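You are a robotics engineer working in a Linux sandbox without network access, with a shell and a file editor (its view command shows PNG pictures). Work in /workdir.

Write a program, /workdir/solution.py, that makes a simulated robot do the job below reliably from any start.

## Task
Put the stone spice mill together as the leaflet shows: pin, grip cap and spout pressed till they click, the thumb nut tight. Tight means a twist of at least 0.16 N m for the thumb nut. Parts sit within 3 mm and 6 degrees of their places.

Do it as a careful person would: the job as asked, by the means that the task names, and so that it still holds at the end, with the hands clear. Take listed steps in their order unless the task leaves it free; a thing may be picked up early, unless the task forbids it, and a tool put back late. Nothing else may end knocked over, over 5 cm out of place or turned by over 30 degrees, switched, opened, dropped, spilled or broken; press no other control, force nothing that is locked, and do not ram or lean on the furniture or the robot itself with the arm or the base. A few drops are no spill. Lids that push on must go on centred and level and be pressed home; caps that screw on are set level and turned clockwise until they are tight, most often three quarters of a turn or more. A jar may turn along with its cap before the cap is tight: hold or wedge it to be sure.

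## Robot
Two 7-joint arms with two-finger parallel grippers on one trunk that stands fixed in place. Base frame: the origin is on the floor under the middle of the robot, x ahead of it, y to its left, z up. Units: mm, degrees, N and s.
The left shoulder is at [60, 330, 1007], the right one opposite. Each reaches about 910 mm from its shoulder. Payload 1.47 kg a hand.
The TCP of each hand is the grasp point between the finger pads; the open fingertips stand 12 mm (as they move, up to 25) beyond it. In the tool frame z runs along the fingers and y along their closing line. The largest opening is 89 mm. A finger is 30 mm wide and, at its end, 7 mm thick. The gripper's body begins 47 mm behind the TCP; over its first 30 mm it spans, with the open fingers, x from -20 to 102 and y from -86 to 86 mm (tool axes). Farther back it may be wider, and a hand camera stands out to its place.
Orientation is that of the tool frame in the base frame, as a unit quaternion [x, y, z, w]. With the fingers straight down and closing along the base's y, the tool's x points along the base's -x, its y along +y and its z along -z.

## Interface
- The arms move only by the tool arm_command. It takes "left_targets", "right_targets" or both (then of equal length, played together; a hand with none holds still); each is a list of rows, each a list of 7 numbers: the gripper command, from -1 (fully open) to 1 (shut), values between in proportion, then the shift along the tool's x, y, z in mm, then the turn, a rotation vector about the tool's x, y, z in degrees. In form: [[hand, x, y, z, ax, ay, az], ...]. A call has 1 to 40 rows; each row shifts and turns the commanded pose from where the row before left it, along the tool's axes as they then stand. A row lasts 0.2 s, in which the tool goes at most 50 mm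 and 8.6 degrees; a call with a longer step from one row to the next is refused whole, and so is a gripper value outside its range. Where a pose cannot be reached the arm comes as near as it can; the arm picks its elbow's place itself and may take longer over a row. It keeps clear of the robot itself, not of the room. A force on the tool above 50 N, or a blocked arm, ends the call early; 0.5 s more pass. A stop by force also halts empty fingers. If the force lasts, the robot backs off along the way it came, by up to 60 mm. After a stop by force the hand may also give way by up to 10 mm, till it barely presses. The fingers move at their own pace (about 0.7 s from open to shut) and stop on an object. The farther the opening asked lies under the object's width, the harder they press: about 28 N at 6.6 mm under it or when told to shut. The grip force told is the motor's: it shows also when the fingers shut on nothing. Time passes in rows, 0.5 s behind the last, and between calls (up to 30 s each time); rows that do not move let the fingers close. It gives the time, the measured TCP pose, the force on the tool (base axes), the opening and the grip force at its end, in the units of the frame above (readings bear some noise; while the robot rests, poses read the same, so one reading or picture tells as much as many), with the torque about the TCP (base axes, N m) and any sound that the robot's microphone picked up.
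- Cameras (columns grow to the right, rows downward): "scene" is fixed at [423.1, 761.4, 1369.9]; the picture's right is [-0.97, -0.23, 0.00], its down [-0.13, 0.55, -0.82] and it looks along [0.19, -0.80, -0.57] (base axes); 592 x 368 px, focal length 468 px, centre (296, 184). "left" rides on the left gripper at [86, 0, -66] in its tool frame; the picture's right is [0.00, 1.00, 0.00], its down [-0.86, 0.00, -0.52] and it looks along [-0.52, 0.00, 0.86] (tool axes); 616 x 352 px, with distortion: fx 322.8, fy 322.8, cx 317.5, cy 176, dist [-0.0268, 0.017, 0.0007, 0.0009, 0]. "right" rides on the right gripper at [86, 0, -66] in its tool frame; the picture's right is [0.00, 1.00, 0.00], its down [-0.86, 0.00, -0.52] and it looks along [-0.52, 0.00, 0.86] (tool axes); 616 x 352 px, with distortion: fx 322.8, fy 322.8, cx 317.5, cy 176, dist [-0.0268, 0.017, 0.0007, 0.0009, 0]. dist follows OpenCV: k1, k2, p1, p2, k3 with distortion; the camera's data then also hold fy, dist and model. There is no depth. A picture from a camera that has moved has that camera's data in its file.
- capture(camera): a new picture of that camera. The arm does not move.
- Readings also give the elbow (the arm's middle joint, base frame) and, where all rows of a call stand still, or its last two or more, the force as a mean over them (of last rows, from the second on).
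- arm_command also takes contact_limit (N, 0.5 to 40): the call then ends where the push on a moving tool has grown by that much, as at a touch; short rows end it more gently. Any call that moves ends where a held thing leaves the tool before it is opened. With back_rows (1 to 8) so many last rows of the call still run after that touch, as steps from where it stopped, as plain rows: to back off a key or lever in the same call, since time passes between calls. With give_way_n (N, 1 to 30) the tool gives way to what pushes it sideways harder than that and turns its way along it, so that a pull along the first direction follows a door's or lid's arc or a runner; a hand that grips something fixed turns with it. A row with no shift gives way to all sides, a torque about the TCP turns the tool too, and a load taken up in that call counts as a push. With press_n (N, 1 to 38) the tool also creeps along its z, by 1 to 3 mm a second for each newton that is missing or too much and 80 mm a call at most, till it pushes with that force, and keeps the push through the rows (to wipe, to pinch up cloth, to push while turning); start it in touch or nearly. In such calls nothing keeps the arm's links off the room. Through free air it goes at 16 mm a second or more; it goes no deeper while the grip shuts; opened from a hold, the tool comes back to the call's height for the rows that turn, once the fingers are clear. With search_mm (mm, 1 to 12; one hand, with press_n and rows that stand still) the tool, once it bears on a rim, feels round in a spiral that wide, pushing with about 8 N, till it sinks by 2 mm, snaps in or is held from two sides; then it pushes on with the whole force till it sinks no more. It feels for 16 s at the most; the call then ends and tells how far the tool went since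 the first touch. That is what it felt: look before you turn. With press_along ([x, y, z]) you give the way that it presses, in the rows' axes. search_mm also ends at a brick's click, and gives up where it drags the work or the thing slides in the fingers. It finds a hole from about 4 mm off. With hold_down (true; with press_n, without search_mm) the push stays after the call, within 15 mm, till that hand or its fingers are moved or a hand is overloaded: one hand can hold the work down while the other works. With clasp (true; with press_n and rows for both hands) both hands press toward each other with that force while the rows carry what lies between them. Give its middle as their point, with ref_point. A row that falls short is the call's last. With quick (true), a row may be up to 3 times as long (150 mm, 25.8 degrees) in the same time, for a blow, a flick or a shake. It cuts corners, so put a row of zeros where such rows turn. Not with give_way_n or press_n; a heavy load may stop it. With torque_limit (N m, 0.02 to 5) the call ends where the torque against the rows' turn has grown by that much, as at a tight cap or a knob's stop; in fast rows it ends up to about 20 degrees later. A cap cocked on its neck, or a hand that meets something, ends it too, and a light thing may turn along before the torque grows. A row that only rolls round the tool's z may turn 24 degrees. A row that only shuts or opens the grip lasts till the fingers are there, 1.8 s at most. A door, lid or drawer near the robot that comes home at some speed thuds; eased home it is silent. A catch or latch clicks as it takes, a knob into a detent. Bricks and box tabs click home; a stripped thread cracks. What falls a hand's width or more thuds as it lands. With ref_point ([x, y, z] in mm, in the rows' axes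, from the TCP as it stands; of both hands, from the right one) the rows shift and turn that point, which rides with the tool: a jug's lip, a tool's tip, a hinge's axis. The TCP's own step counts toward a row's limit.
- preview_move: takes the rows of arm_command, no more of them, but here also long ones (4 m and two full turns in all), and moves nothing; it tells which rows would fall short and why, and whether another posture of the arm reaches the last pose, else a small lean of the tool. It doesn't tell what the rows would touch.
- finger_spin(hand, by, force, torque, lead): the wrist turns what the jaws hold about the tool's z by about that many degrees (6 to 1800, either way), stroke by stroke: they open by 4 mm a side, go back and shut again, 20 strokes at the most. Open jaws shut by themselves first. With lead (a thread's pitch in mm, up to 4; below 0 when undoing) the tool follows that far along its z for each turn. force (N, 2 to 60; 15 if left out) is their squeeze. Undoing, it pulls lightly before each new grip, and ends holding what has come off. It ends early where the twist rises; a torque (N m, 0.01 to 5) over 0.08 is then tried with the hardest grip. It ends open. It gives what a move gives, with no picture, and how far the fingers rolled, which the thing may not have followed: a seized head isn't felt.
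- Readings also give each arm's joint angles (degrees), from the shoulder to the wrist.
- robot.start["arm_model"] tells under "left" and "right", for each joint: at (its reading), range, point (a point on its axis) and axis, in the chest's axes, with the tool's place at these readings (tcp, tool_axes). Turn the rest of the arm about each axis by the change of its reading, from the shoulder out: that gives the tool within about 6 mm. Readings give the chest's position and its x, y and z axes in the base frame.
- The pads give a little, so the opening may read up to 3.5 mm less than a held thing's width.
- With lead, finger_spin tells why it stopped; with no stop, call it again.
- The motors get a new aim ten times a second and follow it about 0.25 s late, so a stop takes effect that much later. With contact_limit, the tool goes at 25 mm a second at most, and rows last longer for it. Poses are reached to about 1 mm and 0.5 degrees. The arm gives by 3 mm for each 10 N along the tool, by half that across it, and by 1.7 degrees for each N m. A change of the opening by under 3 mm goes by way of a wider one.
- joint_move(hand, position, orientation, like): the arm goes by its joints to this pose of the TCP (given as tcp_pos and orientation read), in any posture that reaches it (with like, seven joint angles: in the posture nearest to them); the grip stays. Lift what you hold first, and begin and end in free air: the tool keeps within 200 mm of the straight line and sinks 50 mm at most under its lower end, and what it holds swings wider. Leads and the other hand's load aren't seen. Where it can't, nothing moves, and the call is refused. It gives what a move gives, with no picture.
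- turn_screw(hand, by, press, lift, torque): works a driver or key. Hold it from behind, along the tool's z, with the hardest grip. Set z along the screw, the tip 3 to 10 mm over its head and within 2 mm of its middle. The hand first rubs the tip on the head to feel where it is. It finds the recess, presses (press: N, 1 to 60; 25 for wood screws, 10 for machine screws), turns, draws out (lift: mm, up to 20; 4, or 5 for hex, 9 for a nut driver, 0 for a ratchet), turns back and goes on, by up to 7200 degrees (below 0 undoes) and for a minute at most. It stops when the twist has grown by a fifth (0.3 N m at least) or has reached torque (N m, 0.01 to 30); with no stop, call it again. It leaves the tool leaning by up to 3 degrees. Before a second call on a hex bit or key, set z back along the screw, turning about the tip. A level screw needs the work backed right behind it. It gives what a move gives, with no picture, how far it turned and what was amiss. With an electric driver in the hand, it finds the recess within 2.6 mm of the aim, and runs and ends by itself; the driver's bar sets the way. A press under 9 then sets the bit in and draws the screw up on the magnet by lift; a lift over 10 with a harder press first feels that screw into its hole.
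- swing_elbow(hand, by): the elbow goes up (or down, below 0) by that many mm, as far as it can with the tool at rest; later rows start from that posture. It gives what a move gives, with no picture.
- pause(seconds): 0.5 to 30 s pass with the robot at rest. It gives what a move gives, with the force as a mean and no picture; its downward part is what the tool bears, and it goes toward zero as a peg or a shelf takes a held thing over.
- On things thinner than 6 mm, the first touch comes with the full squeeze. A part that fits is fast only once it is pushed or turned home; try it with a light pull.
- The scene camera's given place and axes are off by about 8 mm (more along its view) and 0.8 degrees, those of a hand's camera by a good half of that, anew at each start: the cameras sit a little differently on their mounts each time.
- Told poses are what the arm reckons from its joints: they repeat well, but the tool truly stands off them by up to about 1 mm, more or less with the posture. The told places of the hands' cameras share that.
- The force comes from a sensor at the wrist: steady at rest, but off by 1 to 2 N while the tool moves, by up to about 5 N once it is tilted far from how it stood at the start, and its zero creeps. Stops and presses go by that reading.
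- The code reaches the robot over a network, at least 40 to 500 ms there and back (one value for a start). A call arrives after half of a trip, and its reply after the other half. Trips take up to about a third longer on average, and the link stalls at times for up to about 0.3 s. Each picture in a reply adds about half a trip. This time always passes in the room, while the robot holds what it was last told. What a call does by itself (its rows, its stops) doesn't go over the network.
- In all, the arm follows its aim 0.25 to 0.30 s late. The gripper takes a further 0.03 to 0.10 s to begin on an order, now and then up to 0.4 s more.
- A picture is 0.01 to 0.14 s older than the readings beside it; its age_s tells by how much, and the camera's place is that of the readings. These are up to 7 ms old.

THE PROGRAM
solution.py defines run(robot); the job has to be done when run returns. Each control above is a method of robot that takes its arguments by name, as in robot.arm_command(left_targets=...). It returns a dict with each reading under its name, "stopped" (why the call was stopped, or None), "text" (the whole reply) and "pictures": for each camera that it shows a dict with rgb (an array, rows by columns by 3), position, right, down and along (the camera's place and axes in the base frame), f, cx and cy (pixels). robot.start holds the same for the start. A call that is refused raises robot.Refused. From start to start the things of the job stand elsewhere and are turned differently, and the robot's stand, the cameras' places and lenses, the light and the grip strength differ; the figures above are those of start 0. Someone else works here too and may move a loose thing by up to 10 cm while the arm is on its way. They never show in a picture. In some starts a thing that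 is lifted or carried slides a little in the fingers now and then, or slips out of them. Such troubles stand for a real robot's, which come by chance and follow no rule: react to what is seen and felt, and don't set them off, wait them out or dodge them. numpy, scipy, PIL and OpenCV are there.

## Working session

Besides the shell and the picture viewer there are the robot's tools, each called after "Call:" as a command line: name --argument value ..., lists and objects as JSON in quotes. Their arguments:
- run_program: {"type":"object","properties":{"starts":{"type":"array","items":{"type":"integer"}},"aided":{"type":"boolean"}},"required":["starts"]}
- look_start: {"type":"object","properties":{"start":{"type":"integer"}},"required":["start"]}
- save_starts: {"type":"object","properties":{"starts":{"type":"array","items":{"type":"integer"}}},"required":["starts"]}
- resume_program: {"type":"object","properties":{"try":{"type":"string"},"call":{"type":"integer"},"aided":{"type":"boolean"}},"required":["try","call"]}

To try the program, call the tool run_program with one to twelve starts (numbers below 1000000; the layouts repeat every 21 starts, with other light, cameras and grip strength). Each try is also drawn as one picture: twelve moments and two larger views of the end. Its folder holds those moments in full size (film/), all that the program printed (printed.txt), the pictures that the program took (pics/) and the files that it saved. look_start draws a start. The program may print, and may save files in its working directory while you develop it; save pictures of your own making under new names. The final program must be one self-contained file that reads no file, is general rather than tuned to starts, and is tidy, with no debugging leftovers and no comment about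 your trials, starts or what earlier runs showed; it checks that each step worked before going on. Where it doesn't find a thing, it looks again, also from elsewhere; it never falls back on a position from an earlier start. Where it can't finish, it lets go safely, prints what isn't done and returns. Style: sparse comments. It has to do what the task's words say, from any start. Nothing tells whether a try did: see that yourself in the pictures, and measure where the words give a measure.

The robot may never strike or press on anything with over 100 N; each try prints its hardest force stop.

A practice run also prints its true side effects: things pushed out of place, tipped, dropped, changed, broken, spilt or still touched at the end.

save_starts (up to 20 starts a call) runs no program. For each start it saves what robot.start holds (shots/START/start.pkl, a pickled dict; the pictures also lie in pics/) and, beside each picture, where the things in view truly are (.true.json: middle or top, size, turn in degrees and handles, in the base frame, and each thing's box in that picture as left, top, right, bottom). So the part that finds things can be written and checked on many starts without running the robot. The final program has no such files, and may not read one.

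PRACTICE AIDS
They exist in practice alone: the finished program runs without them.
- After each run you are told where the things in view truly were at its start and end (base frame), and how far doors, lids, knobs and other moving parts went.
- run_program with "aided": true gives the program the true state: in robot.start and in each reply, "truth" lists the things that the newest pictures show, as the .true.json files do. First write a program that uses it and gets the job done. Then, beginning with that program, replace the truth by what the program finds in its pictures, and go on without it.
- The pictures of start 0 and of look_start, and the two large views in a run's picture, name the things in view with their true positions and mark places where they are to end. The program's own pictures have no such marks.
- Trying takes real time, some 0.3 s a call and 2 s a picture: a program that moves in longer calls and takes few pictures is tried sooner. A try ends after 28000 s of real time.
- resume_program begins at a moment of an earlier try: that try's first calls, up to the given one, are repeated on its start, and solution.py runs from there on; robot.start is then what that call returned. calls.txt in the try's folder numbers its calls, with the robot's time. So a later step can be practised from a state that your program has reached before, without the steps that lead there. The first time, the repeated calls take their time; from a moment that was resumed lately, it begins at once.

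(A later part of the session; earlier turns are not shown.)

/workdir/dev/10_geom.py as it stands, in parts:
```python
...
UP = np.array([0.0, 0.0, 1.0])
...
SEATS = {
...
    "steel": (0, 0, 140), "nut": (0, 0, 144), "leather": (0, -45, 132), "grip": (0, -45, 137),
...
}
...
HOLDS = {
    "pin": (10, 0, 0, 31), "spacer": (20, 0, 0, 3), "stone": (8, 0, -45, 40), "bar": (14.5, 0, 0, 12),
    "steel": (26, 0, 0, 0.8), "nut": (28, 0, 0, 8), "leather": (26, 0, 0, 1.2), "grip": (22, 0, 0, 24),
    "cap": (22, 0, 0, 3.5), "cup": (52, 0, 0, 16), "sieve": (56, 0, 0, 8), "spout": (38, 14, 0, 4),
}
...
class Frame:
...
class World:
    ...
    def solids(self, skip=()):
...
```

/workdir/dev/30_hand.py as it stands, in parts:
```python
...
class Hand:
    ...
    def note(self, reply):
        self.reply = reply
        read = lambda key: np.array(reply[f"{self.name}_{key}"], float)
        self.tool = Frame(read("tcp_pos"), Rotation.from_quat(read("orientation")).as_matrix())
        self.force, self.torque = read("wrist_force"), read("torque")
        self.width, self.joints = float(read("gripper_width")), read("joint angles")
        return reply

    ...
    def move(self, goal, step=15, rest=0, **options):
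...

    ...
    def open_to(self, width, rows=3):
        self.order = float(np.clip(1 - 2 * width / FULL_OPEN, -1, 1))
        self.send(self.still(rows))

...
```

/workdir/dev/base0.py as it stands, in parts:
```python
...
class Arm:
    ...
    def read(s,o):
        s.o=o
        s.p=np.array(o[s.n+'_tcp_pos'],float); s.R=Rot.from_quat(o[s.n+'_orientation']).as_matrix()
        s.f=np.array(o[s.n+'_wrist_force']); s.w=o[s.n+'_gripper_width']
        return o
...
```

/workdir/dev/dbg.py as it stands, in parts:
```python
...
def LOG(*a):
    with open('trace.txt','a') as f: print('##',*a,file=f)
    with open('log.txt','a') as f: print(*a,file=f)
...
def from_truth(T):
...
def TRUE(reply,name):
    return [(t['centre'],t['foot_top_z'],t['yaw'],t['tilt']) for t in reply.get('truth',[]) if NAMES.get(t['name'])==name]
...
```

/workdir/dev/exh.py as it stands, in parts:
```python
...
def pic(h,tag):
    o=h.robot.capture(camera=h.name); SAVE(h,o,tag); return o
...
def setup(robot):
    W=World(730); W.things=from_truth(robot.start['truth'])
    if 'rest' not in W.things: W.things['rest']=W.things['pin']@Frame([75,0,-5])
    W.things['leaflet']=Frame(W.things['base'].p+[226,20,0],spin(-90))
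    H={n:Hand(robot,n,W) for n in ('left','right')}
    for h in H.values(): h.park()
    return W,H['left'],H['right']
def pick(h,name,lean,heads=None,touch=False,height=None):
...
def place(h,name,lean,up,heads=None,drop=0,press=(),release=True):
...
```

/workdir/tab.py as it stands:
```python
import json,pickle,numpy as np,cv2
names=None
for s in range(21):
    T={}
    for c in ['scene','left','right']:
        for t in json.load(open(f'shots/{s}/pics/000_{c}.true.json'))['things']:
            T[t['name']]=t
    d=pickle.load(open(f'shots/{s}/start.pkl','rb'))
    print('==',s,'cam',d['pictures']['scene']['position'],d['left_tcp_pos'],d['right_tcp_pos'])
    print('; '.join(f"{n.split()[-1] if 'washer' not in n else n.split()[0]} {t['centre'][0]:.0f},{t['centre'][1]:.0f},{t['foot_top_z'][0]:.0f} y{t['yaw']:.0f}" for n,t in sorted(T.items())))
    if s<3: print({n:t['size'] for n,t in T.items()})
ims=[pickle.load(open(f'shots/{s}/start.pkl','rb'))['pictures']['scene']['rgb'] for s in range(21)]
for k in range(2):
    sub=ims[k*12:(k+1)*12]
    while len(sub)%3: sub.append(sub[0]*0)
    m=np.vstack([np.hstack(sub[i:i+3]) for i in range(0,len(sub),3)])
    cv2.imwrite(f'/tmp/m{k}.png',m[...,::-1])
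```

```bash
cd /workdir/dev; cat 10_geom.py 30_hand.py dbg.py
```

```text
"""Assembles the stone spice mill in the order of its leaflet."""
from functools import lru_cache

import cv2
import numpy as np
from scipy.optimize import least_squares
from scipy.spatial.transform import Rotation

UP = np.array([0.0, 0.0, 1.0])
FULL_OPEN = 89.0
ARM_SPAN = 638.0

# Solids are upright prisms: x, y, half length, half width, corner radius, top.
# Each thing's origin is the middle of its foot; the mill's is on its pivot, x toward the spout.
SOLIDS = {
    "base": [(35, 0, 125, 90, 0, 15), (0, 0, 0, 0, 86, 101), (0, 0, 0, 0, 62, 104), (114, 0, 0, 0, 31, 19)],
    "rest": [(0, 0, 95, 20, 0, 6), (-75, 0, 20, 20, 0, 26), (-5, 0, 6, 20, 0, 13), (60, 0, 6, 20, 0, 13)],
    "pin": [(0, 0, 0, 0, 5, 76)],
    "spacer": [(0, 0, 0, 0, 10, 16)],
    "stone": [(0, 0, 0, 0, 60, 28), (0, -45, 0, 0, 4, 97)],
    "bar": [(0, 0, 30, 7.3, 0, 20)],
    "steel": [(0, 0, 0, 0, 13, 4)],
    "nut": [(0, 0, 0, 0, 14, 19)],
    "leather": [(0, 0, 0, 0, 13, 5)],
    "grip": [(0, 0, 0, 0, 11, 55)],
    "cap": [(0, 0, 0, 0, 11, 19)],
    "cup": [(0, 0, 0, 0, 26, 36)],
    "sieve": [(0, 0, 0, 0, 28, 21)],
    "spout": [(0, 0, 24.5, 19, 0, 18)],
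    "leaflet": [(0, 0, 210, 97, 0, 2)] + [(0, -90 + 16.5 * k, 210, 9, 0, 27 * (k + 1)) for k in range(10)],
}

# Where each part ends, in the mill's frame, in the order of the leaflet.
SEATS = {
    "pin": (0, 0, 82), "spacer": (0, 0, 104), "stone": (0, 0, 104), "bar": (0, 0, 120),
    "steel": (0, 0, 140), "nut": (0, 0, 144), "leather": (0, -45, 132), "grip": (0, -45, 137),
    "cap": (0, -45, 192), "cup": (114, 0, 15), "sieve": (114, 0, 46), "spout": (91.7, 0, 82),
}

# Width between the fingers, where they close (x, y), and the height of their tips over the foot.
HOLDS = {
    "pin": (10, 0, 0, 31), "spacer": (20, 0, 0, 3), "stone": (8, 0, -45, 40), "bar": (14.5, 0, 0, 12),
    "steel": (26, 0, 0, 0.8), "nut": (28, 0, 0, 8), "leather": (26, 0, 0, 1.2), "grip": (22, 0, 0, 24),
    "cap": (22, 0, 0, 3.5), "cup": (52, 0, 0, 16), "sieve": (56, 0, 0, 8), "spout": (38, 14, 0, 4),
}
KEYED = {"stone": 360, "bar": 180, "spout": 360}


def unit(v):
    v = np.asarray(v, float)
    return v / np.linalg.norm(v, axis=-1, keepdims=True)


def wrap(angle, period=360):
    return (angle + period / 2) % period - period / 2


def spin(degrees):
    c, s = np.cos(np.radians(degrees)), np.sin(np.radians(degrees))
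    return np.array([[c, -s, 0], [s, c, 0], [0, 0, 1]])


def turn(vector):
    return cv2.Rodrigues(np.radians(np.asarray(vector, float)))[0]


def turn_of(matrix):
    return Rotation.from_matrix(matrix).as_rotvec(degrees=True)


def attitude(heading, lean):
    """Fingers down, leaning toward the heading, with the camera ahead of them."""
    c, s = np.cos(np.radians(lean)), np.sin(np.radians(lean))
    return spin(heading) @ np.array([[c, 0, s], [0, -1, 0], [s, 0, -c]])


class Frame:
    def __init__(self, p=(0, 0, 0), R=np.eye(3)):
        self.p, self.R = np.array(p, float), R

    def __matmul__(self, other):
        if isinstance(other, Frame):
            return Frame(self.R @ other.p + self.p, self.R @ other.R)
        return np.asarray(other, float) @ self.R.T + self.p

    def __add__(self, shift):
        return Frame(self.p + shift, self.R)

    @property
    def inverse(self):
        return Frame(-self.R.T @ self.p, self.R.T)

    @property
    def yaw(self):
        return np.degrees(np.arctan2(self.R[1, 0], self.R[0, 0]))

    @property
    def heading(self):
        return np.degrees(np.arctan2(self.R[0, 1], -self.R[1, 1]))

    @property
    def tilt(self):
        return np.degrees(np.arccos(np.clip(self.R[2, 2], -1, 1)))


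def fingertip(width):
    return np.sqrt(54.7 ** 2 - (width / 2 - 9.5) ** 2) - 30


def hand_boxes(width):
    """One half of the hand in tool axes: x, y and z ranges, the room it needs, a sampling step."""
    y, tip = width / 2, fingertip(width)
    return [
        (-15.5, 15.5, y, y + 6.5, tip - 38.5, tip, 0, 4),
        (-8, 8, y + 6.5, y + 13, tip - 42, tip - 6, 0.5, 6),
        (-14, 14, y + 2, y + 19, -48, tip - 38, 1.5, 7),
        (-8, 8, y + 17, y + 34, -70, tip - 48, 2, 8),
        (-8, 8, y + 32, y + 50, -80, tip - 57, 2, 9),
        (-28, 28, 0, 53, -80, -44, 3, 8),
        (-37, 37, 0, 53, -190, -80, 6, 16),
        (-58, -30, 0, 25, -117, -80, 4, 9),
        (74, 110, 0, 14, -98, -62, 5, 10),
    ]


@lru_cache(maxsize=None)
def hand_balls(width):
    balls = []
    for *ranges, room, step in hand_boxes(width):
        lo, hi = np.array(ranges[0::2]), np.array(ranges[1::2])
        axes = [np.linspace(a, b, int(np.ceil((b - a) / step)) + 1) for a, b in zip(lo, hi)]
        grid = np.stack(np.meshgrid(*axes), -1).reshape(-1, 3)
        grid = grid[(np.isclose(grid, lo) | np.isclose(grid, hi)).any(1)]
        if room == 0:
            grid[(abs(grid[:, 0]) > 15) & (grid[:, 2] > hi[2] - 1)] *= [0.93, 1, (hi[2] - 1.1) / hi[2]]
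        balls += [np.c_[grid * [1, side, 1], np.full(len(grid), room)] for side in (1, -1)]
    return np.vstack(balls)


@lru_cache(maxsize=None)
def part_balls(name):
    rings = []
    for x, y, hx, hy, r, top in SOLIDS[name]:
        a = np.radians(np.arange(5, 360, 10 if r > 20 else 30))
        px, py = x + np.sign(np.cos(a)) * hx + r * np.cos(a), y + np.sign(np.sin(a)) * hy + r * np.sin(a)
        rings += [np.c_[px, py, np.full(len(a), z), np.full(len(a), 5)] for z in (0, top)]
    return np.vstack(rings)


def wrist_of(tool, shoulder):
    """The wrist's middle, the point where it meets the tool's axis, and its joint's axis."""
    z = tool.R[:, 2]
    foot = tool.p - 247 * z
    out = unit((foot - shoulder) * [1, 1, 0]) + 0.3 * UP
    out = unit(out - z * (out @ z))
    return foot - 76 * out, foot, np.cross(z, out)


def arm_balls(tool, shoulder):
    wrist, foot, across = wrist_of(tool, shoulder)
    back = unit(shoulder - wrist)
    z = tool.R[:, 2]
    return np.array([[*(foot + 40 * z), 48], [*foot, 52], [*wrist, 72], [*(wrist + 50 * across), 66],
                     [*(wrist - 50 * across), 66], [*(wrist + 80 * back), 62], [*(wrist + 160 * back), 55]])


class World:
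    """The things on the table, by name, and how far a hand stays from them."""

    def __init__(self, table_z):
        self.table_z = table_z
        self.things = {}
        self.clutter = []

    def solids(self, skip=()):
        rows = list(self.clutter)
        for name, at in self.things.items():
            if name in skip:
                continue
            if at.tilt > 20:
                reach = max(s[5] for s in SOLIDS[name]) / 2
                middle = at @ [0, 0, reach]
                width = SOLIDS[name][0][2] + SOLIDS[name][0][4]
                rows.append((*middle[:2], 0, 0, 0, np.hypot(reach, width), middle[2] + width))
                continue
            for x, y, hx, hy, r, top in SOLIDS[name]:
                rows.append((*(at @ [x, y, 0])[:2], np.radians(at.yaw), hx, hy, r, at.p[2] + top))
        return np.array(rows, float).reshape(-1, 7)

    def gap(self, balls, solids):
        floor = balls[:, 2] - balls[:, 3]
        least = floor.min() - self.table_z
        solids = solids[solids[:, 6] + 15 > floor.min()]
        if not len(solids):
            return least
        balls = balls[floor < solids[:, 6].max() + 15]
        middle = (balls[:, :2].max(0) + balls[:, :2].min(0)) / 2
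        span = (np.hypot(*(balls[:, :2] - middle).T) + balls[:, 3]).max() + 15
        for x, y, yaw, hx, hy, r, top in solids:
            if np.hypot(x - middle[0], y - middle[1]) > span + np.hypot(hx, hy) + r:
                continue
            dx, dy = balls[:, 0] - x, balls[:, 1] - y
            c, s = np.cos(yaw), np.sin(yaw)
            u, v = np.abs(c * dx + s * dy) - hx, np.abs(c * dy - s * dx) - hy
            side = np.hypot(np.maximum(u, 0), np.maximum(v, 0)) + np.minimum(np.maximum(u, v), 0) - r
            over = balls[:, 2] - top
            apart = np.where((side > 0) & (over > 0), np.hypot(side, over), np.maximum(side, over))
            least = min(least, (apart - balls[:, 3]).min())
        return least


def carried(frame, balls):
    return np.c_[frame @ balls[:, :3], balls[:, 3]]


def grasp_at(name, at, heading, lean, height=None):
    """The tool's pose that holds an upright part, with the pads' lowest point at a height over its foot."""
    width, x, y, usual = HOLDS[name]
    R = attitude(heading, lean)
    corner = R @ [-12, 0, fingertip(width) - 3.5] - 3.5 * UP
    ahead = np.interp(lean, [0, 5, 10, 20, 45], [12, 11, 6, 3, 1.5]) * spin(heading)[:, 0]
    return Frame(at @ [x, y, 0] + (usual if height is None else height) * UP - ahead - corner, R)


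class Trouble(Exception):
    """A step did not work out as planned."""


class Hand:
    def __init__(self, robot, name, world):
        self.robot, self.name, self.world = robot, name, world
        self.side = 1 if name == "left" else -1
        start = robot.start
        self.shoulder = np.add(start["chest position"], start["arm_model"][name]["point"][0])
        self.order = -1.0
        self.part = self.hold = None
        self.mount = MOUNT
        self.note(start)
        self.aim = self.tool

    def note(self, reply):
        self.reply = reply
        read = lambda key: np.array(reply[f"{self.name}_{key}"], float)
        self.tool = Frame(read("tcp_pos"), Rotation.from_quat(read("orientation")).as_matrix())
        self.force, self.torque = read("wrist_force"), read("torque")
        self.width, self.joints = float(read("gripper_width")), read("joint angles")
        return reply

    def radial(self, p):
        return np.degrees(np.arctan2(p[1] - self.shoulder[1], p[0] - self.shoulder[0]))

    def bearing(self, tool):
        return wrap(tool.heading - self.radial(tool.p))

    def stretch(self, tool):
        return np.linalg.norm(wrist_of(tool, self.shoulder)[0] - self.shoulder)

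    def gap(self, tool, solids, width, load=False):
        balls = [carried(tool, hand_balls(round(width))), arm_balls(tool, self.shoulder)]
        if load and self.part:
            balls.append(carried(tool @ self.hold, part_balls(self.part)))
        return self.world.gap(np.vstack(balls), solids)

    def line(self, a, b, step=30, swing=7):
        """Poses from a to b; the wrist rolls the way round that its last joint allows."""
        bearing = self.bearing(a)
        if a is self.aim:
            bearing = self.side * self.joints[6] + wrap(bearing - self.side * self.joints[6])
        first, last = self.radial(a.p) + bearing, self.radial(b.p) + self.bearing(b)
        if abs(wrap(last - first)) < 10:
            last = first + wrap(last - first)
        start = spin(-first) @ a.R
        lean = turn_of(start.T @ spin(-last) @ b.R)
        angle = abs(last - first) + np.linalg.norm(lean)
        count = int(max(1, np.ceil(np.linalg.norm(b.p - a.p) / step), np.ceil(angle / swing)))
        return [Frame(a.p + (b.p - a.p) * t, spin(first + (last - first) * t) @ start @ turn(lean * t))
                for t in np.arange(1, count + 1) / count]

    def send(self, rows, **options):
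        for i in range(0, len(rows), 40):
            self.note(self.robot.arm_command(**{f"{self.name}_targets": rows[i:i + 40]}, **options))
            TRACE(self, rows[i:i + 40], options)
            if self.reply["stopped"]:
                break
        if self.reply["stopped"] or "press_n" in options or self.miss(self.aim) > 2:
            self.aim = self.tool
        return self.reply["stopped"]

    def follow(self, poses, rest=0, **options):
        rows, before = [], self.aim
        for pose in poses:
            shift, swing = before.R.T @ (pose.p - before.p), turn_of(before.R.T @ pose.R)
            count = int(max(1, np.ceil(np.linalg.norm(shift) / 45), np.ceil(np.linalg.norm(swing) / 8.4)))
            for k in range(count):
                rows.append([self.order, *map(float, turn(swing * k / count).T @ shift / count), *map(float, swing / count)])
            before = pose
        self.aim = before
        return self.send(rows + self.still(rest), **options)

    def still(self, count):
        return [[self.order, 0, 0, 0, 0, 0, 0]] * count

    def move(self, goal, step=15, rest=0, **options):
        return self.follow(self.line(self.aim, goal, step), rest, **options)

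    def miss(self, goal):
        return np.linalg.norm(goal.p - self.tool.p) + np.linalg.norm(turn_of(goal.R.T @ self.tool.R))

    def settle(self, goal, within=2):
        for _ in range(2):
            if self.miss(goal) < within:
                break
            self.move(goal, rest=2)

    def open_to(self, width, rows=3):
        self.order = float(np.clip(1 - 2 * width / FULL_OPEN, -1, 1))
        self.send(self.still(rows))

    def within_reach(self, tool):
        for _ in range(4):
            excess = self.stretch(tool) - ARM_SPAN
            if excess <= 0:
                break
            tool = tool + (excess + 1) * unit((self.shoulder - tool.p) * [1, 1, 0])
        return tool

    def route(self, goal):
        """The lowest free way up, across and down to the goal."""
        solids, here = self.world.solids(), self.aim
        ends = [self.gap(t, solids, self.width, True) for t in (here, goal)]
        low = max(here.p[2], goal.p[2])
        ways = [[]] + [[Frame([*t.p[:2], low + h], t.R) for t in (here, goal)] for h in (0, 30, 60, 100, 150, 200, 260)]
        for h in (60, 150, 260):
            up = [Frame([*t.p[:2], low + h], t.R) for t in (here, goal)]
            back = [t + 120 * unit((self.shoulder - t.p) * [1, 1, 0]) for t in up]
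            ways.append([up[0], *back, up[1]])
        best = None
        for way in ways:
            stops = [here, *way, goal]
            poses = [self.within_reach(t) for a, b in zip(stops, stops[1:]) for t in self.line(a, b, 15, 5)]
            poses[-1], slack = goal, 1
            for t in poses:
                need = min(10, *[e - 1 + 0.1 * np.linalg.norm(t.p[:2] - s.p[:2]) for e, s in zip(np.minimum(ends, 3), (here, goal))])
                slack = min(slack, self.gap(t, solids, self.width, True) - need)
                if best and slack <= best[0]:
                    break
            else:
                best = slack, stops
                if slack >= 0:
                    break
        if best[0] < -3:
            raise Trouble(f"no free way for the {self.name} hand")
        return best[1]

    def travel(self, goal):
        stops = self.route(goal)
        step = 25 if self.part else 40
        poses = [self.within_reach(t) for a, b in zip(stops, stops[1:]) for t in self.line(a, b, step)]
        before = poses[-2] if len(poses) > 1 else self.aim
        poses[-1:] = self.line(before, goal, step / 3, 3)
        if self.follow(poses, rest=2):
            raise Trouble(f"the {self.name} hand was stopped on its way")
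        self.settle(goal)
        if self.miss(goal) > 6:
            raise Trouble(f"the {self.name} hand fell short")

    def park(self):
        self.travel(Frame([350, self.side * 400, self.world.table_z + 300], attitude(0, 10)))

import pickle as _pk, time as _tm
_N=[0]; _T0=_tm.time(); VERB=[True]
def TRACE(h, rows, opt):
    r=h.reply
    extra=[l for l in r['text'].split('\n') if not l.startswith(('time_s','left_','right_','chest','left joints','right joints'))]
    with open('trace.txt','a') as f:
        f.write(f"{r['time_s']:.1f} {h.name[0]} n{len(rows)} {opt} p{np.round(h.tool.p,1)} hd{h.tool.heading:.0f} ln{180-h.tool.tilt:.0f} F{h.force} T{h.torque} w{h.width} g{r[h.name+'_grip_force']} q{h.joints.round().astype(int).tolist()} {extra}\n")
def LOG(*a):
    with open('trace.txt','a') as f: print('##',*a,file=f)
    with open('log.txt','a') as f: print(*a,file=f)
NAMES={'spice mill base':'base','top millstone':'stone','brass spacer':'spacer','drive bar':'bar','steel washer':'steel','leather washer':'leather','mill grip':'grip','flour cup':'cup','flour sieve':'sieve','pivot pin':'pin','thumb nut':'nut','grip cap':'cap','flour spout':'spout','parts rest':'rest','spice mill leaflet':'leaflet'}
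def from_truth(T):
    out={}
    for t in T:
        n=NAMES.get(t['name'])
        if n:
            f=Frame([*t['centre'][:2],t['foot_top_z'][0]],spin(t['yaw']))
            if n=='base': f=f@Frame([-35,0,0])
            out[n]=f
    return out
def TRUE(reply,name):
    return [(t['centre'],t['foot_top_z'],t['yaw'],t['tilt']) for t in reply.get('truth',[]) if NAMES.get(t['name'])==name]
def SAVE(h,o,tag):
    o=dict(o); o['last']=h.reply; o['mount']=(h.mount.p,h.mount.R)
    P=dict(o['pictures'][h.name]); P['png']=cv2.imencode('.png',P.pop('rgb'))[1]; o['pictures']={h.name:P}
    o['last']={k:v for k,v in h.reply.items() if k not in('pictures','truth')}
    _pk.dump(o,open(f'{_N[0]:03d}_{tag}.pkl','wb')); _N[0]+=1
```

```bash
cd /workdir/dev; cat exh.py ex2.py; cat off.py
```

```text
MOUNT=Frame([86,0,-66],Rotation.from_matrix(np.array([[0,1,0],[-0.8563,0,-0.5165],[-0.5165,0,0.8563]]).T).as_matrix())
def pic(h,tag):
    o=h.robot.capture(camera=h.name); SAVE(h,o,tag); return o
def best(h,name,at,lean,S,w,lift,heads,dz=0):
    out=[]
    for hd in heads:
        t=grasp_at(name,at,hd,lean)+dz*UP
        if abs(h.bearing(t))>120 or max(h.stretch(t),h.stretch(t+lift*UP))>ARM_SPAN: continue
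        g=min(h.gap(t+k*UP,S,w) for k in (0,lift/2,lift))
        out.append((min(g,5)-abs(h.bearing(t))*.01,g,hd,t))
    return max(out,key=lambda o:o[0])

A=np.arange(0,360,10.)
ax=lambda f:[f.yaw,f.yaw+180]
def ex(h): return [l[:90] for l in h.reply['text'].split('\n') if not l.startswith(('time_s','left','right','chest'))]
def setup(robot):
    W=World(730); W.things=from_truth(robot.start['truth'])
    if 'rest' not in W.things: W.things['rest']=W.things['pin']@Frame([75,0,-5])
    W.things['leaflet']=Frame(W.things['base'].p+[226,20,0],spin(-90))
    H={n:Hand(robot,n,W) for n in ('left','right')}
    for h in H.values(): h.park()
    return W,H['left'],H['right']
def pick(h,name,lean,heads=None,touch=False,height=None):
    W=h.world; w=HOLDS[name][0]; S=W.solids(skip=[name])
    _,g,hd,t=best(h,name,W.things[name],lean,S,w+12,35,A if heads is None else heads(W.things[name]))
    h.order=1-2*(w+14)/89; h.travel(t+(SOLIDS[name][-1][5]-HOLDS[name][3]+20)*UP)
    o=pic(h,name+'_pre'); tr=from_truth(o['truth']); W.things[name]=at=tr.get(name,W.things[name]); W.things['base']=tr.get('base',W.things['base'])
    t=grasp_at(name,at,hd,lean,height); LOG(name,'pick',round(g,1),hd,lean,TRUE(o,name))
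    h.follow([t+(h.aim.p[2]-t.p[2])*UP]+h.line(t+(h.aim.p[2]-t.p[2])*UP,t+(5 if touch else 0)*UP,15))
    if touch:
        st=h.follow([t+(5-k*1.0)*UP for k in range(1,9)],contact_limit=3); LOG('touch',bool(st),(h.tool.p-t.p).round(1),h.force)
        h.move(h.tool+0.4*UP)
    h.open_to(0,4); h.part,h.hold=name,h.tool.inverse@at; del W.things[name]; LOG('shut',h.width,(h.tool.p-t.p).round(1),h.force)
    h.move(h.aim+30*UP,step=6,rest=2); o=pic(h,name+'_lift'); LOG('lifted',h.width,h.force,h.torque,TRUE(o,name),(h.tool@h.hold).p.round(1),ex(h))
    return hd
def place(h,name,lean,up,heads=None,drop=0,press=(),release=True):
    W=h.world; w=HOLDS[name][0]
    goal=W.things['base']@Frame(SEATS[name]); S=W.solids()
    _,g,hd2,t=best(h,name,goal,lean,S,w+6,up-drop,A if heads is None else heads(goal),drop)
    h.travel(t+(up-drop+5)*UP); o=pic(h,name+'_over')
    W.things['base']=from_truth(o['truth']).get('base',W.things['base']); goal=W.things['base']@Frame(SEATS[name])
    t=grasp_at(name,goal,hd2,lean)+drop*UP; t=t+(goal.p-(t@h.hold).p)*[1,1,0]
    LOG('place',round(g,1),hd2,TRUE(o,name),(h.tool@h.hold).p.round(1),TRUE(o,'base'))
    h.move(t+(up-drop)*UP); f0=h.force
    st=h.move(t+(0 if drop else -3)*UP,step=4,contact_limit=5)
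    LOG('down',((h.tool@h.hold).p-goal.p).round(1),h.force-f0,ex(h))
    dn=(h.tool.R.T@-UP).tolist()
    if st and h.tool.p[2]-t.p[2]>4 and name!='nut':
        h.send(h.still(5),press_n=8,search_mm=3,press_along=dn); LOG('search',((h.tool@h.hold).p-goal.p).round(1),h.force-f0,ex(h))
    for n in press:
        if 'snap' in h.reply['text']: break
        h.send(h.still(6),press_n=n,press_along=dn); LOG('press',n,((h.tool@h.hold).p-goal.p).round(1),h.force-f0,ex(h))
    o=pic(h,name+'_in'); LOG('in',TRUE(o,name))
    if release:
        h.open_to(w+8); h.part=None; W.things[name]=goal
        h.move(h.aim+(up+15)*UP,rest=2); o=pic(h,name+'_done'); LOG('done',TRUE(o,name),ex(h))
def run(robot):
    W,L,R=setup(robot); by=W.things['base'].p[1]
    if abs(W.things['stone'].p[1]-286)<2:
        for lean,off,ht in ((0,0,36),(20,0,36),(35,0,36),(10,15,36),(10,0,58)):
            hd=pick(L,'stone',lean,lambda f:[f.yaw+off],height=ht)
            L.note(robot.pause(seconds=5)); o=pic(L,'stone_held'); LOG('held',L.width,TRUE(o,'stone'))
            L.move(L.aim-36*UP,step=5,contact_limit=9); L.open_to(20); L.part=None
            o=pic(L,'stone_set'); W.things['stone']=from_truth(o['truth'])['stone']; LOG('set',TRUE(o,'stone'))
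            L.move(L.aim+75*UP)
    elif by>0:
        HOLDS['steel']=(26,0,0,.3); HOLDS['leather']=(26,0,0,.3)
        for n,lean in (('steel',30),('leather',25)):
            pick(R,n,lean,touch=True)
            R.move(R.aim-29*UP); R.open_to(36); R.part=None; R.move(R.aim+40*UP)
            W.things[n]=from_truth(pic(R,n+'_set')['truth'])[n]
        pick(R,'cup',30); place(R,'cup',30,25)
        pick(R,'sieve',20); place(R,'sieve',20,25,press=(4,))
        hd=pick(R,'spout',15,lambda f:[f.yaw+180]); place(R,'spout',15,25,lambda f:[f.yaw+180],press=(6,10,15,20))
    else:
        pick(R,'pin',15); place(R,'pin',15,35,press=(8,))
        pick(R,'nut',0); place(R,'nut',0,25,press=(3,),release=False)
        for k in range(3):
            R.note(robot.finger_spin(hand='right',by=1800,force=15,torque=0.22,lead=1.25)); R.aim=R.tool
            o=pic(R,'spin'); LOG('spin',R.reply['time_s'],R.tool.p,R.tool.heading,R.torque,TRUE(o,'nut'),[l for l in R.reply['text'].split('\n') if not l.startswith(('time_s','left','right_','chest'))])
            if R.reply['stopped']: break
import pickle,glob,numpy as np,cv2,sys
from scipy.spatial.transform import Rotation as Rot
from scipy.optimize import least_squares
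np.set_printoptions(precision=2,suppress=True,linewidth=160)
CAMP=np.array([86,0,-66.]); CAMR=Rot.from_matrix(np.array([[0,1,0],[-0.8563,0,-0.5165],[-0.5165,0,0.8563]]).T).as_matrix()
CAL={'left':([0.04,-0.04,-0.33],[-3.64,-5.18,-4.52]),'right':([0.44,0.15,-0.36],[-1.13,-4.14,14.47])}
class V:
    def __init__(s,f):
        o=pickle.load(open(glob.glob(f)[0],'rb')); n=list(o['pictures'])[0]; P=o['pictures'][n]; s.n=n; s.o=o
        s.K=np.array([[P['f'],0,P['cx']],[0,P['fy'],P['cy']],[0,0,1]]); s.D=np.array(P['dist']); s.rgb=P['rgb'] if 'rgb' in P else cv2.imdecode(P['png'],1)
        if 'last' in o:
            l=o['last'];R=Rot.from_quat(l[n+'_orientation']).as_matrix(); C,p=R@CAMR,l[n+'_tcp_pos']+R@CAMP
        else:
            C=Rot.from_matrix(np.stack([P['right'],P['down'],P['along']],1)).as_matrix()@Rot.from_rotvec([0,0,0.0025]).as_matrix(); p=P['position']+([1.1,1.2,0] if n=='left' else np.array([-.4,.2,0]))
        s.C=C@Rot.from_rotvec(np.radians(CAL[n][0])).as_matrix(); s.p=p+C@CAL[n][1]
    def proj(s,X):
        X=np.asarray(X,float); c=(X.reshape(-1,3)-s.p)@s.C; x=c[:,:2]/c[:,2:]; r2=(x**2).sum(1,keepdims=True); k1,k2,p1,p2,_=s.D
        d=x*(1+k1*r2+k2*r2**2)+np.c_[2*p1*x[:,0]*x[:,1]+p2*(r2[:,0]+2*x[:,0]**2),p1*(r2[:,0]+2*x[:,1]**2)+2*p2*x[:,0]*x[:,1]]
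        return (d*[s.K[0,0],s.K[1,1]]+s.K[:2,2]).reshape(X.shape[:-1]+(2,))
    def warp(s,o,ex,ey,half,sc,grid=10):
        hx,hy=half if hasattr(half,'__len__') else (half,half)
        a=np.arange(-hx*sc,hx*sc)/sc; b=np.arange(-hy*sc,hy*sc)/sc
        X=np.asarray(o,float)+a[None,:,None]*np.array(ex,float)-b[:,None,None]*np.array(ey,float)
        uv=s.proj(X).astype(np.float32); im=cv2.remap(s.rgb,uv[...,0],uv[...,1],cv2.INTER_CUBIC)[...,::-1].copy()
        im=(255*(im/255.)**.7).astype(np.uint8)
        for k in range(-200,201,grid):
            for l in range(-200,201,grid):
                cv2.drawMarker(im,(int((k+hx)*sc),int((l+hy)*sc)),(0,255,0) if k or l else (0,0,255),cv2.MARKER_CROSS,5 if k and l else 9,1)
        return im
    def top(s,c,half,sc,yaw=-90,grid=10):
        a=np.radians(yaw); return s.warp(c,[np.cos(a),np.sin(a),0],[-np.sin(a),np.cos(a),0],half,sc,grid)
    def side(s,c,half,sc,grid=10):
        d=np.asarray(c,float)-s.p; d[2]=0; d/=np.linalg.norm(d); return s.warp(c,[d[1],-d[0],0],[0,0,1],half,sc,grid)
def show(ims,cols,f='/tmp/m.png'):
    h=max(i.shape[0] for i in ims); w=max(i.shape[1] for i in ims)
    ims=[cv2.copyMakeBorder(i,0,h-i.shape[0],0,w-i.shape[1],0) for i in ims]
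    while len(ims)%cols: ims.append(ims[0]*0)
    cv2.imwrite(f,np.vstack([np.hstack(ims[i:i+cols]) for i in range(0,len(ims),cols)]))
```

```bash
cd /workdir; for d in runs/009_start*; do echo == $d; cat $d/log.txt; cat $d/printed.txt | tail -5; done; python3 tab.py
```

```text
== runs/009_start0
stone pick 20.4 -61.0 0 [([710.0, 286.0, 778.0], [730.0, 827.0], -61.0, 0)]
shut 8.0 [ 0.2  1.  -0.2] [2.2 1.3 0.6]
lifted 8.0 [-0.2  0.1 -7.2] [-0.14  0.24 -0.01] [([709.0, 285.0, 808.0], [758.0, 857.0], -61.0, 1)] [708.9 285.2 759.6] []
held 8.0 [([709.0, 285.0, 808.0], [758.0, 857.0], -61.0, 1)]
  File "solution.py", line 460, in run
    L.move(L.aim-36*UP,step=5,contact_limit=9); L.open_to(20); L.part=None
           ~~~~~^~~~~~
TypeError: unsupported operand type(s) for -: 'Frame' and 'float'
== runs/009_start11
pin pick 10.1 0.0 15 [([806.0, -364.0, 773.0], [735.0, 810.0], 169.0, 0)]
shut 10.0 [0.6 1.3 0.2] [-0.1  0.1  0.3]
lifted 9.6 [ 0.  -0.1 -0.3] [ 0.02 -0.01  0.01] [([806.0, -365.0, 791.0], [753.0, 828.0], 165.0, 0)] [ 805.3 -364.3  764.7] []
place 9.1 20.0 [([703.0, -74.0, 876.0], [838.0, 913.0], -175.0, 0)] [702.7 -73.6 850.6] [([702.0, -108.0, 782.0], [730.0, 834.0], -92.0, 0)]
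down [-0.   0.2 13.2] [ 0.  -0.8 -0.3] ['heard: snap', 'stopped in row 8 (right hand): the force on the tool changed by as much as was asked; the ']
search [ 0.4  0.1 13.2] [ 0.  -1.  -0.1] ['the right tool went since the first touch: [-0.4, -0.1, -0.1]', 'stopped in row 5 (right hand): it sank and bears again, or is held from two sides; the com']
press 8 [ 0.6  0.2 13.2] [-2.9 -2.   6.4] []
in [([703.0, -73.0, 850.0], [812.0, 888.0], -176.0, 0)]
done [([703.0, -73.0, 850.0], [812.0, 888.0], -176.0, 0)] []
nut pick 8.8 0.0 0 [([704.0, -277.0, 739.0], [730.0, 749.0], -175.0, 0)]
shut 27.9 [ 0.1  0.4 -0.2] [-0.3  0.   0.3]
lifted 27.9 [ 0.   0.  -0.8] [0. 0. 0.] [([704.0, -278.0, 770.0], [760.0, 780.0], -175.0, 0)] [ 703.6 -277.   760.4] []
    _,g,hd2,t=best(h,name,goal,lean,S,w+6,up-drop,A if heads is None else heads(goal),drop)
              ~~~~^^^^^^^^^^^^^^^^^^^^^^^^^^^^^^^^^^^^^^^^^^^^^^^^^^^^^^^^^^^^^^^^^^^^^^^^^
  File "solution.py", line 408, in best
    return max(out,key=lambda o:o[0])
ValueError: max() iterable argument is empty
== runs/009_start12
steel pick 6.6 60.0 30 [([750.0, -223.0, 745.0], [743.0, 747.0], -85.0, 0)]
touch False [ 0.9  1.5 -2.5] [0.2 0.  0. ]
shut 25.6 [ 0.9  1.4 -2.3] [ 0.4 -0.4  0. ]
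lifted 25.6 [ 0.8  0.1 -0.3] [0.03 0.12 0.03] [([751.0, -224.0, 775.0], [773.0, 778.0], -86.0, 1)] [ 750.  -223.3  773.1] []
  File "solution.py", line 467, in run
    R.move(R.aim-29*UP); R.open_to(36); R.part=None; R.move(R.aim+40*UP)
           ~~~~~^~~~~~
TypeError: unsupported operand type(s) for -: 'Frame' and 'float'
== 0 cam [ 423.1  761.4 1369.9] [399.8, 233.7, 1094.2] [430.1, -170.9, 1010.9]
spacer 597,203,730 y-29; bar 597,285,730 y-95; cup 866,-224,730 y73; sieve 691,-140,730 y-67; spout 574,-238,730 y33; cap 579,-41,730 y-124; stick 556,500,735 y-90; leather 655,-215,743 y-90; grip 557,272,730 y-90; rest 715,-215,730 y180; pin 790,-215,735 y180; base 702,44,730 y-90; steel 720,-215,743 y-90; nut 559,-160,730 y-78; millstone 710,286,730 y-61
{'spice mill base': [250.0, 180.0, 104.0], 'top millstone': [120.0, 120.0, 97.0], 'brass spacer': [20.0, 20.0, 16.0], 'drive bar': [60.0, 15.0, 20.0], 'steel washer': [26.0, 26.0, 4.0], 'leather washer': [26.0, 26.0, 5.0], 'mill grip': [22.0, 22.0, 55.0], 'flour cup': [52.0, 52.0, 36.0], 'flour sieve': [56.0, 56.0, 21.0], 'pivot pin': [10.0, 10.0, 76.0], 'thumb nut': [28.0, 28.0, 19.0], 'grip cap': [22.0, 22.0, 19.0], 'flour spout': [49.0, 38.0, 18.0], 'kulfi stick': [6.0, 6.0, 125.0], 'parts rest': [190.0, 40.0, 26.0]}
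== 1 cam [ 359.6 -669.4 1464. ] [388.7, 44.6, 1089.5] [405.8, -222.6, 1042.2]
spacer 613,194,730 y64; bar 568,-25,730 y112; cup 591,-220,730 y-126; sieve 686,-237,730 y29; spout 540,-303,730 y42; cap 602,113,730 y-176; leather 632,-334,743 y-94; grip 808,-80,730 y95; pin 767,-342,735 y176; base 690,-43,730 y-90; steel 697,-338,743 y-94; nut 563,-98,730 y150; millstone 760,185,730 y-70
{'spice mill base': [250.0, 180.0, 104.0], 'top millstone': [120.0, 120.0, 97.0], 'brass spacer': [20.0, 20.0, 16.0], 'drive bar': [60.0, 15.0, 20.0], 'steel washer': [26.0, 26.0, 4.0], 'leather washer': [26.0, 26.0, 5.0], 'mill grip': [22.0, 22.0, 55.0], 'flour cup': [52.0, 52.0, 36.0], 'flour sieve': [56.0, 56.0, 21.0], 'pivot pin': [10.0, 10.0, 76.0], 'thumb nut': [28.0, 28.0, 19.0], 'grip cap': [22.0, 22.0, 19.0], 'flour spout': [49.0, 38.0, 18.0]}
== 2 cam [ 309. -498. 1466.] [411.3, 211.8, 1077.5] [385.8, -67.4, 1100.1]
spacer 600,222,730 y70; bar 603,296,730 y2; cup 569,-117,730 y43; sieve 684,-116,730 y-96; spout 546,-10,730 y-20; cap 546,157,730 y-33; stick 556,500,735 y-90; leather 656,-222,743 y-90; grip 625,359,730 y128; pin 791,-222,735 y180; base 696,65,730 y-92; steel 721,-222,743 y-90; nut 768,-113,730 y97; millstone 760,288,730 y-73
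{'spice mill base': [250.0, 180.0, 104.0], 'top millstone': [120.0, 120.0, 97.0], 'brass spacer': [20.0, 20.0, 16.0], 'drive bar': [60.0, 15.0, 20.0], 'steel washer': [26.0, 26.0, 4.0], 'leather washer': [26.0, 26.0, 5.0], 'mill grip': [22.0, 22.0, 55.0], 'flour cup': [52.0, 52.0, 36.0], 'flour sieve': [56.0, 56.0, 21.0], 'pivot pin': [10.0, 10.0, 76.0], 'thumb nut': [28.0, 28.0, 19.0], 'grip cap': [22.0, 22.0, 19.0], 'flour spout': [49.0, 38.0, 18.0], 'kulfi stick': [6.0, 6.0, 125.0]}
== 3 cam [ 685.4  764.4 1432.2] [404.6, 224.7, 1035.8] [370.6, -125.8, 1104.4]
spacer 679,264,730 y-68; bar 779,267,730 y-143; cup 562,-57,730 y-103; sieve 496,80,730 y120; spout 681,-236,730 y-148; cap 801,360,730 y145; leather 471,-93,743 y-134; grip 563,118,730 y168; rest 514,-135,730 y136; pin 568,-187,735 y136; base 715,66,730 y-129; steel 518,-138,743 y-134; nut 583,177,730 y-146; millstone 891,225,730 y-128
== 4 cam [ 385.2  678.  1468.9] [455.6, 212.1, 1047.4] [431.8, -166.5, 1023.9]
spacer 662,151,730 y62; bar 594,346,730 y180; cup 547,60,730 y19; sieve 566,-94,730 y-77; spout 593,-182,730 y-11; cap 622,219,730 y117; stick 556,486,735 y-90; leather 604,-270,743 y-96; grip 606,131,730 y53; pin 739,-285,735 y174; base 734,-6,730 y-91; steel 669,-277,743 y-96; nut 523,-210,730 y-9; millstone 737,297,730 y139
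== 5 cam [ 307.7  719.  1377. ] [419.1, 196.4, 1057.2] [431.9, -166.5, 1003.1]
spacer 551,249,730 y-170; bar 553,137,730 y-45; cup 786,-128,730 y-123; sieve 680,-121,730 y53; spout 547,-75,730 y-12; cap 537,304,730 y-24; stick 556,500,735 y-90; leather 678,-219,743 y-89; grip 606,291,730 y33; rest 738,-217,730 y-179; pin 813,-215,735 y-179; base 714,62,730 y-89; steel 743,-217,743 y-89; nut 544,1,730 y-26; millstone 757,280,730 y-77
== 6 cam [ 411.7  715.6 1411.8] [478.3, 130.1, 1030.7] [431.3, -168.1, 1039.8]
spacer 774,176,730 y-178; bar 674,188,730 y-107; cup 748,-188,730 y110; sieve 633,-171,730 y167; spout 551,-204,730 y-89; cap 576,141,730 y-157; stick 556,486,735 y-90; leather 639,-281,743 y-86; grip 525,35,730 y-108; pin 774,-271,735 y-176; base 705,15,730 y-91; steel 704,-276,743 y-86; nut 559,-35,730 y-153; millstone 678,308,730 y99
== 7 cam [ 751.7  758.  1512.5] [361.3, 151.3, 1098.8] [382.0, -89.2, 1099.0]
spacer 636,214,730 y87; bar 583,146,730 y-129; cup 685,-315,730 y-6; sieve 411,-17,730 y78; spout 569,-52,730 y-54; cap 825,368,730 y-5; leather 488,-85,743 y-135; grip 693,247,730 y105; rest 531,-127,730 y135; pin 584,-180,735 y135; base 697,66,730 y-132; steel 534,-130,743 y-135; nut 496,32,730 y74; millstone 910,209,730 y-118
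== 8 cam [ 441.2  623.9 1456.2] [370.1, 127.9, 1104.9] [405.7, -222.8, 1080.1]
spacer 618,285,730 y-66; bar 595,149,730 y157; cup 671,-162,730 y-45; sieve 895,-270,730 y-56; spout 538,-185,730 y-41; cap 526,232,730 y-87; leather 655,-265,743 y-90; grip 631,235,730 y117; pin 790,-265,735 y180; base 675,4,730 y10; steel 720,-265,743 y-90; nut 731,-316,730 y166; millstone 760,235,730 y-70
== 9 cam [ 223.7 -655.7 1708. ] [426.0, 180.9, 1076.2] [457.8, -658.7, 1003.4]
spacer 567,210,730 y11; bar 607,311,730 y-72; cup 869,-211,730 y-72; sieve 728,-129,730 y-70; spout 552,-160,730 y100; cap 554,293,730 y10; stick 556,500,735 y-90; leather 655,-226,743 y-93; grip 534,163,730 y97; pin 790,-233,735 y177; base 685,59,730 y-90; steel 720,-230,743 y-93; nut 543,-30,730 y-108; millstone 721,295,730 y-67
== 10 cam [ 362.8  633.3 1453.3] [355.7, 163.2, 1106.9] [439.9, -143.3, 1046.4]
spacer 817,36,730 y120; bar 558,292,730 y-114; cup 798,-236,730 y80; sieve 531,-75,730 y6; spout 712,-164,730 y-53; cap 552,167,730 y-90; stick 556,414,735 y-90; leather 563,-241,743 y-98; grip 599,194,730 y-164; rest 623,-250,730 y172; pin 697,-260,735 y172; base 690,7,730 y-90; steel 628,-250,743 y-98; nut 808,-171,730 y6; millstone 738,234,730 y-63
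== 11 cam [ 262.7  852.8 1564.6] [385.6, 66.7, 1078.5] [367.4, -280.8, 1078.4]
spacer 594,197,730 y120; bar 572,107,730 y131; cup 543,-98,730 y-116; sieve 561,-386,730 y-101; spout 568,-295,730 y9; cap 525,196,730 y17; stick 556,350,735 y-90; leather 673,-339,743 y-101; grip 580,41,730 y-85; pin 806,-364,735 y169; base 702,-108,730 y-92; steel 737,-351,743 y-101; nut 704,-277,730 y-175; millstone 721,136,730 y-61
== 12 cam [ 389.3  -96.5 1746.4] [472.4, 269.2, 1018.2] [440.4, -141.6, 1067.0]
spacer 539,148,730 y146; bar 527,336,730 y101; cup 771,-138,730 y-17; sieve 670,-150,730 y-90; spout 587,-140,730 y144; cap 546,-25,730 y66; stick 556,536,735 y-90; leather 685,-228,743 y-85; grip 601,237,730 y-104; pin 820,-217,735 y-175; base 699,44,730 y-92; steel 750,-223,743 y-85; nut 543,99,730 y-158; millstone 709,260,730 y-87
== 13 cam [ 445.7 -516.2 1480.2] [464.9, 294.9, 1034.7] [435.5, -157.6, 1072.6]
spacer 517,-75,730 y123; bar 667,260,730 y-84; cup 692,-115,730 y-64; sieve 578,-145,730 y-57; spout 597,248,730 y-151; cap 529,50,730 y63; stick 556,536,735 y-90; leather 687,-208,743 y-94; grip 768,248,730 y97; pin 822,-217,735 y176; base 702,69,730 y92; steel 752,-212,743 y-94; nut 567,0,730 y-178; millstone 801,361,730 y76
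== 14 cam [ 436.7  629.  1558. ] [432.6, 166.0, 1005.3] [425.9, -180.9, 1082.5]
spacer 775,192,730 y-3; bar 540,-99,730 y-132; cup 757,-167,730 y33; sieve 660,-164,730 y100; spout 529,-170,730 y166; cap 645,184,730 y-166; stick 556,486,735 y-90; leather 610,-270,743 y-93; grip 580,215,730 y42; pin 745,-276,735 y177; base 702,21,730 y-84; steel 675,-273,743 y-93; nut 539,43,730 y151; millstone 764,306,730 y-178
== 15 cam [ 879.9  701.3 1506.8] [422.9, 247.6, 1108.6] [454.2, -87.2, 1051.8]
spacer 591,172,730 y-50; bar 668,271,730 y-146; cup 489,-30,730 y69; sieve 359,-31,730 y-143; spout 515,141,730 y159; cap 670,350,730 y-25; leather 427,-123,743 y-136; grip 628,214,730 y21; rest 469,-166,730 y134; pin 521,-219,735 y134; base 666,66,730 y-141; leaflet 788,-118,730 y-135; steel 472,-169,743 y-136; nut 406,12,730 y-55; millstone 848,237,730 y142
== 16 cam [ 428.3 -430.9 1553.3] [385.7, 255.9, 1091.9] [378.2, -102.5, 1062.6]
spacer 633,259,730 y170; bar 527,301,730 y-102; cup 778,-81,730 y-89; sieve 653,-74,730 y-9; spout 548,-48,730 y1; cap 635,309,730 y-160; stick 556,550,735 y-90; leather 614,-149,743 y-91; grip 534,132,730 y126; pin 749,-152,735 y179; base 690,107,730 y-90; steel 679,-151,743 y-91; nut 548,83,730 y-93; millstone 743,342,730 y-69
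== 17 cam [ 958.2  752.4 1441.7] [418.3, 196.9, 1089.6] [430.7, -170.3, 1046.2]
spacer 803,352,730 y179; bar 725,311,730 y-29; cup 622,-107,730 y130; sieve 549,-25,730 y-94; spout 509,66,730 y-154; cap 669,243,730 y104; leather 522,-144,743 y-136; grip 578,115,730 y148; rest 563,-187,730 y134; pin 615,-241,735 y134; base 720,70,730 y-131; steel 566,-191,743 y-136; nut 372,-24,730 y-117; millstone 909,220,730 y-114
== 18 cam [ 425.2  724.1 1331.6] [440.6, 246.1, 1092.7] [359.1, -156.3, 1101.2]
spacer 621,235,730 y24; bar 594,186,730 y17; cup 524,-24,730 y-74; sieve 664,-174,730 y-81; spout 582,-213,730 y35; cap 548,261,730 y-7; stick 556,486,735 y-90; leather 726,-284,743 y-80; grip 640,329,730 y8; pin 859,-261,735 y-170; base 664,3,730 y-91; steel 790,-273,743 y-80; nut 554,-302,730 y83; millstone 759,244,730 y-75
== 19 cam [ 415.   459.8 1662.7] [431.4, 167.6, 1038.3] [445.4, -673.6, 978.4]
spacer 566,192,730 y-61; bar 594,298,730 y69; cup 785,-199,730 y-75; sieve 539,18,730 y175; spout 546,-186,730 y-53; cap 511,312,730 y-164; stick 556,486,735 y-90; leather 633,-270,743 y-97; grip 632,238,730 y74; pin 767,-287,735 y173; base 691,-7,730 y-92; steel 698,-278,743 y-97; nut 887,-272,730 y-72; millstone 756,236,730 y-77
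== 20 cam [ 416.2  648.3 1444.5] [432.3, 165.0, 1016.3] [447.9, -670.3, 1048.1]
spacer 655,315,730 y51; bar 580,234,730 y69; cup 724,-184,730 y-101; sieve 569,-126,730 y-93; spout 563,24,730 y120; cap 514,202,730 y-140; stick 556,486,735 y-90; leather 630,-256,743 y-93; grip 538,93,730 y-17; pin 765,-263,735 y177; base 711,-5,730 y-89; steel 695,-259,743 y-93; nut 833,-302,730 y152; millstone 722,206,730 y-80
```

```bash
cd /workdir/dev; python3 - <<'E'
s=open('10_geom.py').read()
s=s.replace('''        return Frame(self.p + shift, self.R)
''','''        return Frame(self.p + shift, self.R)

    def __sub__(self, shift):
        return Frame(self.p - shift, self.R)
''')
open('10_geom.py','w').write(s)
s=open('exh.py').read()
s=s.replace("def place(h,name,lean,up,heads=None,drop=0,press=(),release=True):","def place(h,name,lean,up,heads=None,drop=0,press=(),release=True,on='base',seat=None):")
s=s.replace("goal=W.things['base']@Frame(SEATS[name]); S=W.solids()","seat=seat or SEATS[name]; goal=W.things[on]@Frame(seat); S=W.solids()")
s=s.replace("W.things['base']=from_truth(o['truth']).get('base',W.things['base']); goal=W.things['base']@Frame(SEATS[name])","W.things[on]=from_truth(o['truth']).get(on,W.things[on]); goal=W.things[on]@Frame(seat)")
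open('exh.py','w').write(s)
E
cat > ex2.py <<'E'
def run(robot):
    W,L,R=setup(robot); by=W.things['base'].p[1]; sy=W.things['stone'].p[1]
    HOLDS['steel']=(26,0,0,.3); HOLDS['leather']=(26,0,0,.3)
    if abs(sy-286)<1:
        for lean,off,ht in ((20,0,36),(35,0,36),(10,15,36),(10,0,58)):
            hd=pick(L,'stone',lean,lambda f:[f.yaw+off],height=ht)
            L.note(robot.pause(seconds=5)); o=pic(L,'stone_held'); LOG('held',L.width,TRUE(o,'stone'))
            L.move(L.aim-36*UP,step=5,contact_limit=9); L.open_to(20); L.part=None
            o=pic(L,'stone_set'); W.things['stone']=from_truth(o['truth'])['stone']; LOG('set',TRUE(o,'stone'))
            L.move(L.aim+75*UP)
    elif abs(sy-260)<1:
        for n,lean in (('leather',25),):
            pick(R,n,lean,touch=True)
            R.move(R.aim-29*UP); R.open_to(36); R.part=None; R.move(R.aim+40*UP)
            W.things[n]=from_truth(pic(R,n+'_set')['truth'])[n]
        pick(R,'cup',30); place(R,'cup',30,25)
        pick(R,'sieve',20); place(R,'sieve',20,25,press=(4,))
        hd=pick(R,'spout',15,lambda f:[f.yaw+180]); place(R,'spout',15,25,lambda f:[f.yaw+180],press=(6,10,15,20))
    elif abs(sy-136)<1:
        pick(R,'pin',15); place(R,'pin',15,35,press=(8,))
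        pick(R,'nut',6); place(R,'nut',6,25,press=(3,),release=False)
        for k in range(3):
            R.note(robot.finger_spin(hand='right',by=1800,force=15,torque=0.22,lead=1.25)); R.aim=R.tool
            o=pic(R,'spin'); LOG('spin',R.reply['time_s'],R.tool.p,R.tool.heading,R.torque,TRUE(o,'nut'),[l for l in R.reply['text'].split('\n') if not l.startswith(('time_s','left','right_','chest'))])
            if R.reply['stopped']: break
    else:
        pick(L,'grip',15); place(L,'grip',15,75,on='stone',seat=(0,-45,28))
        pick(L,'cap',15); place(L,'cap',15,25,on='stone',seat=(0,-45,85),press=(4,8,12,16,20))
E
cat 10_geom.py 30_hand.py dbg.py exh.py ex2.py > ../solution.py; cd ..; python3 -c "import solution"
```

```text
(no output)
```

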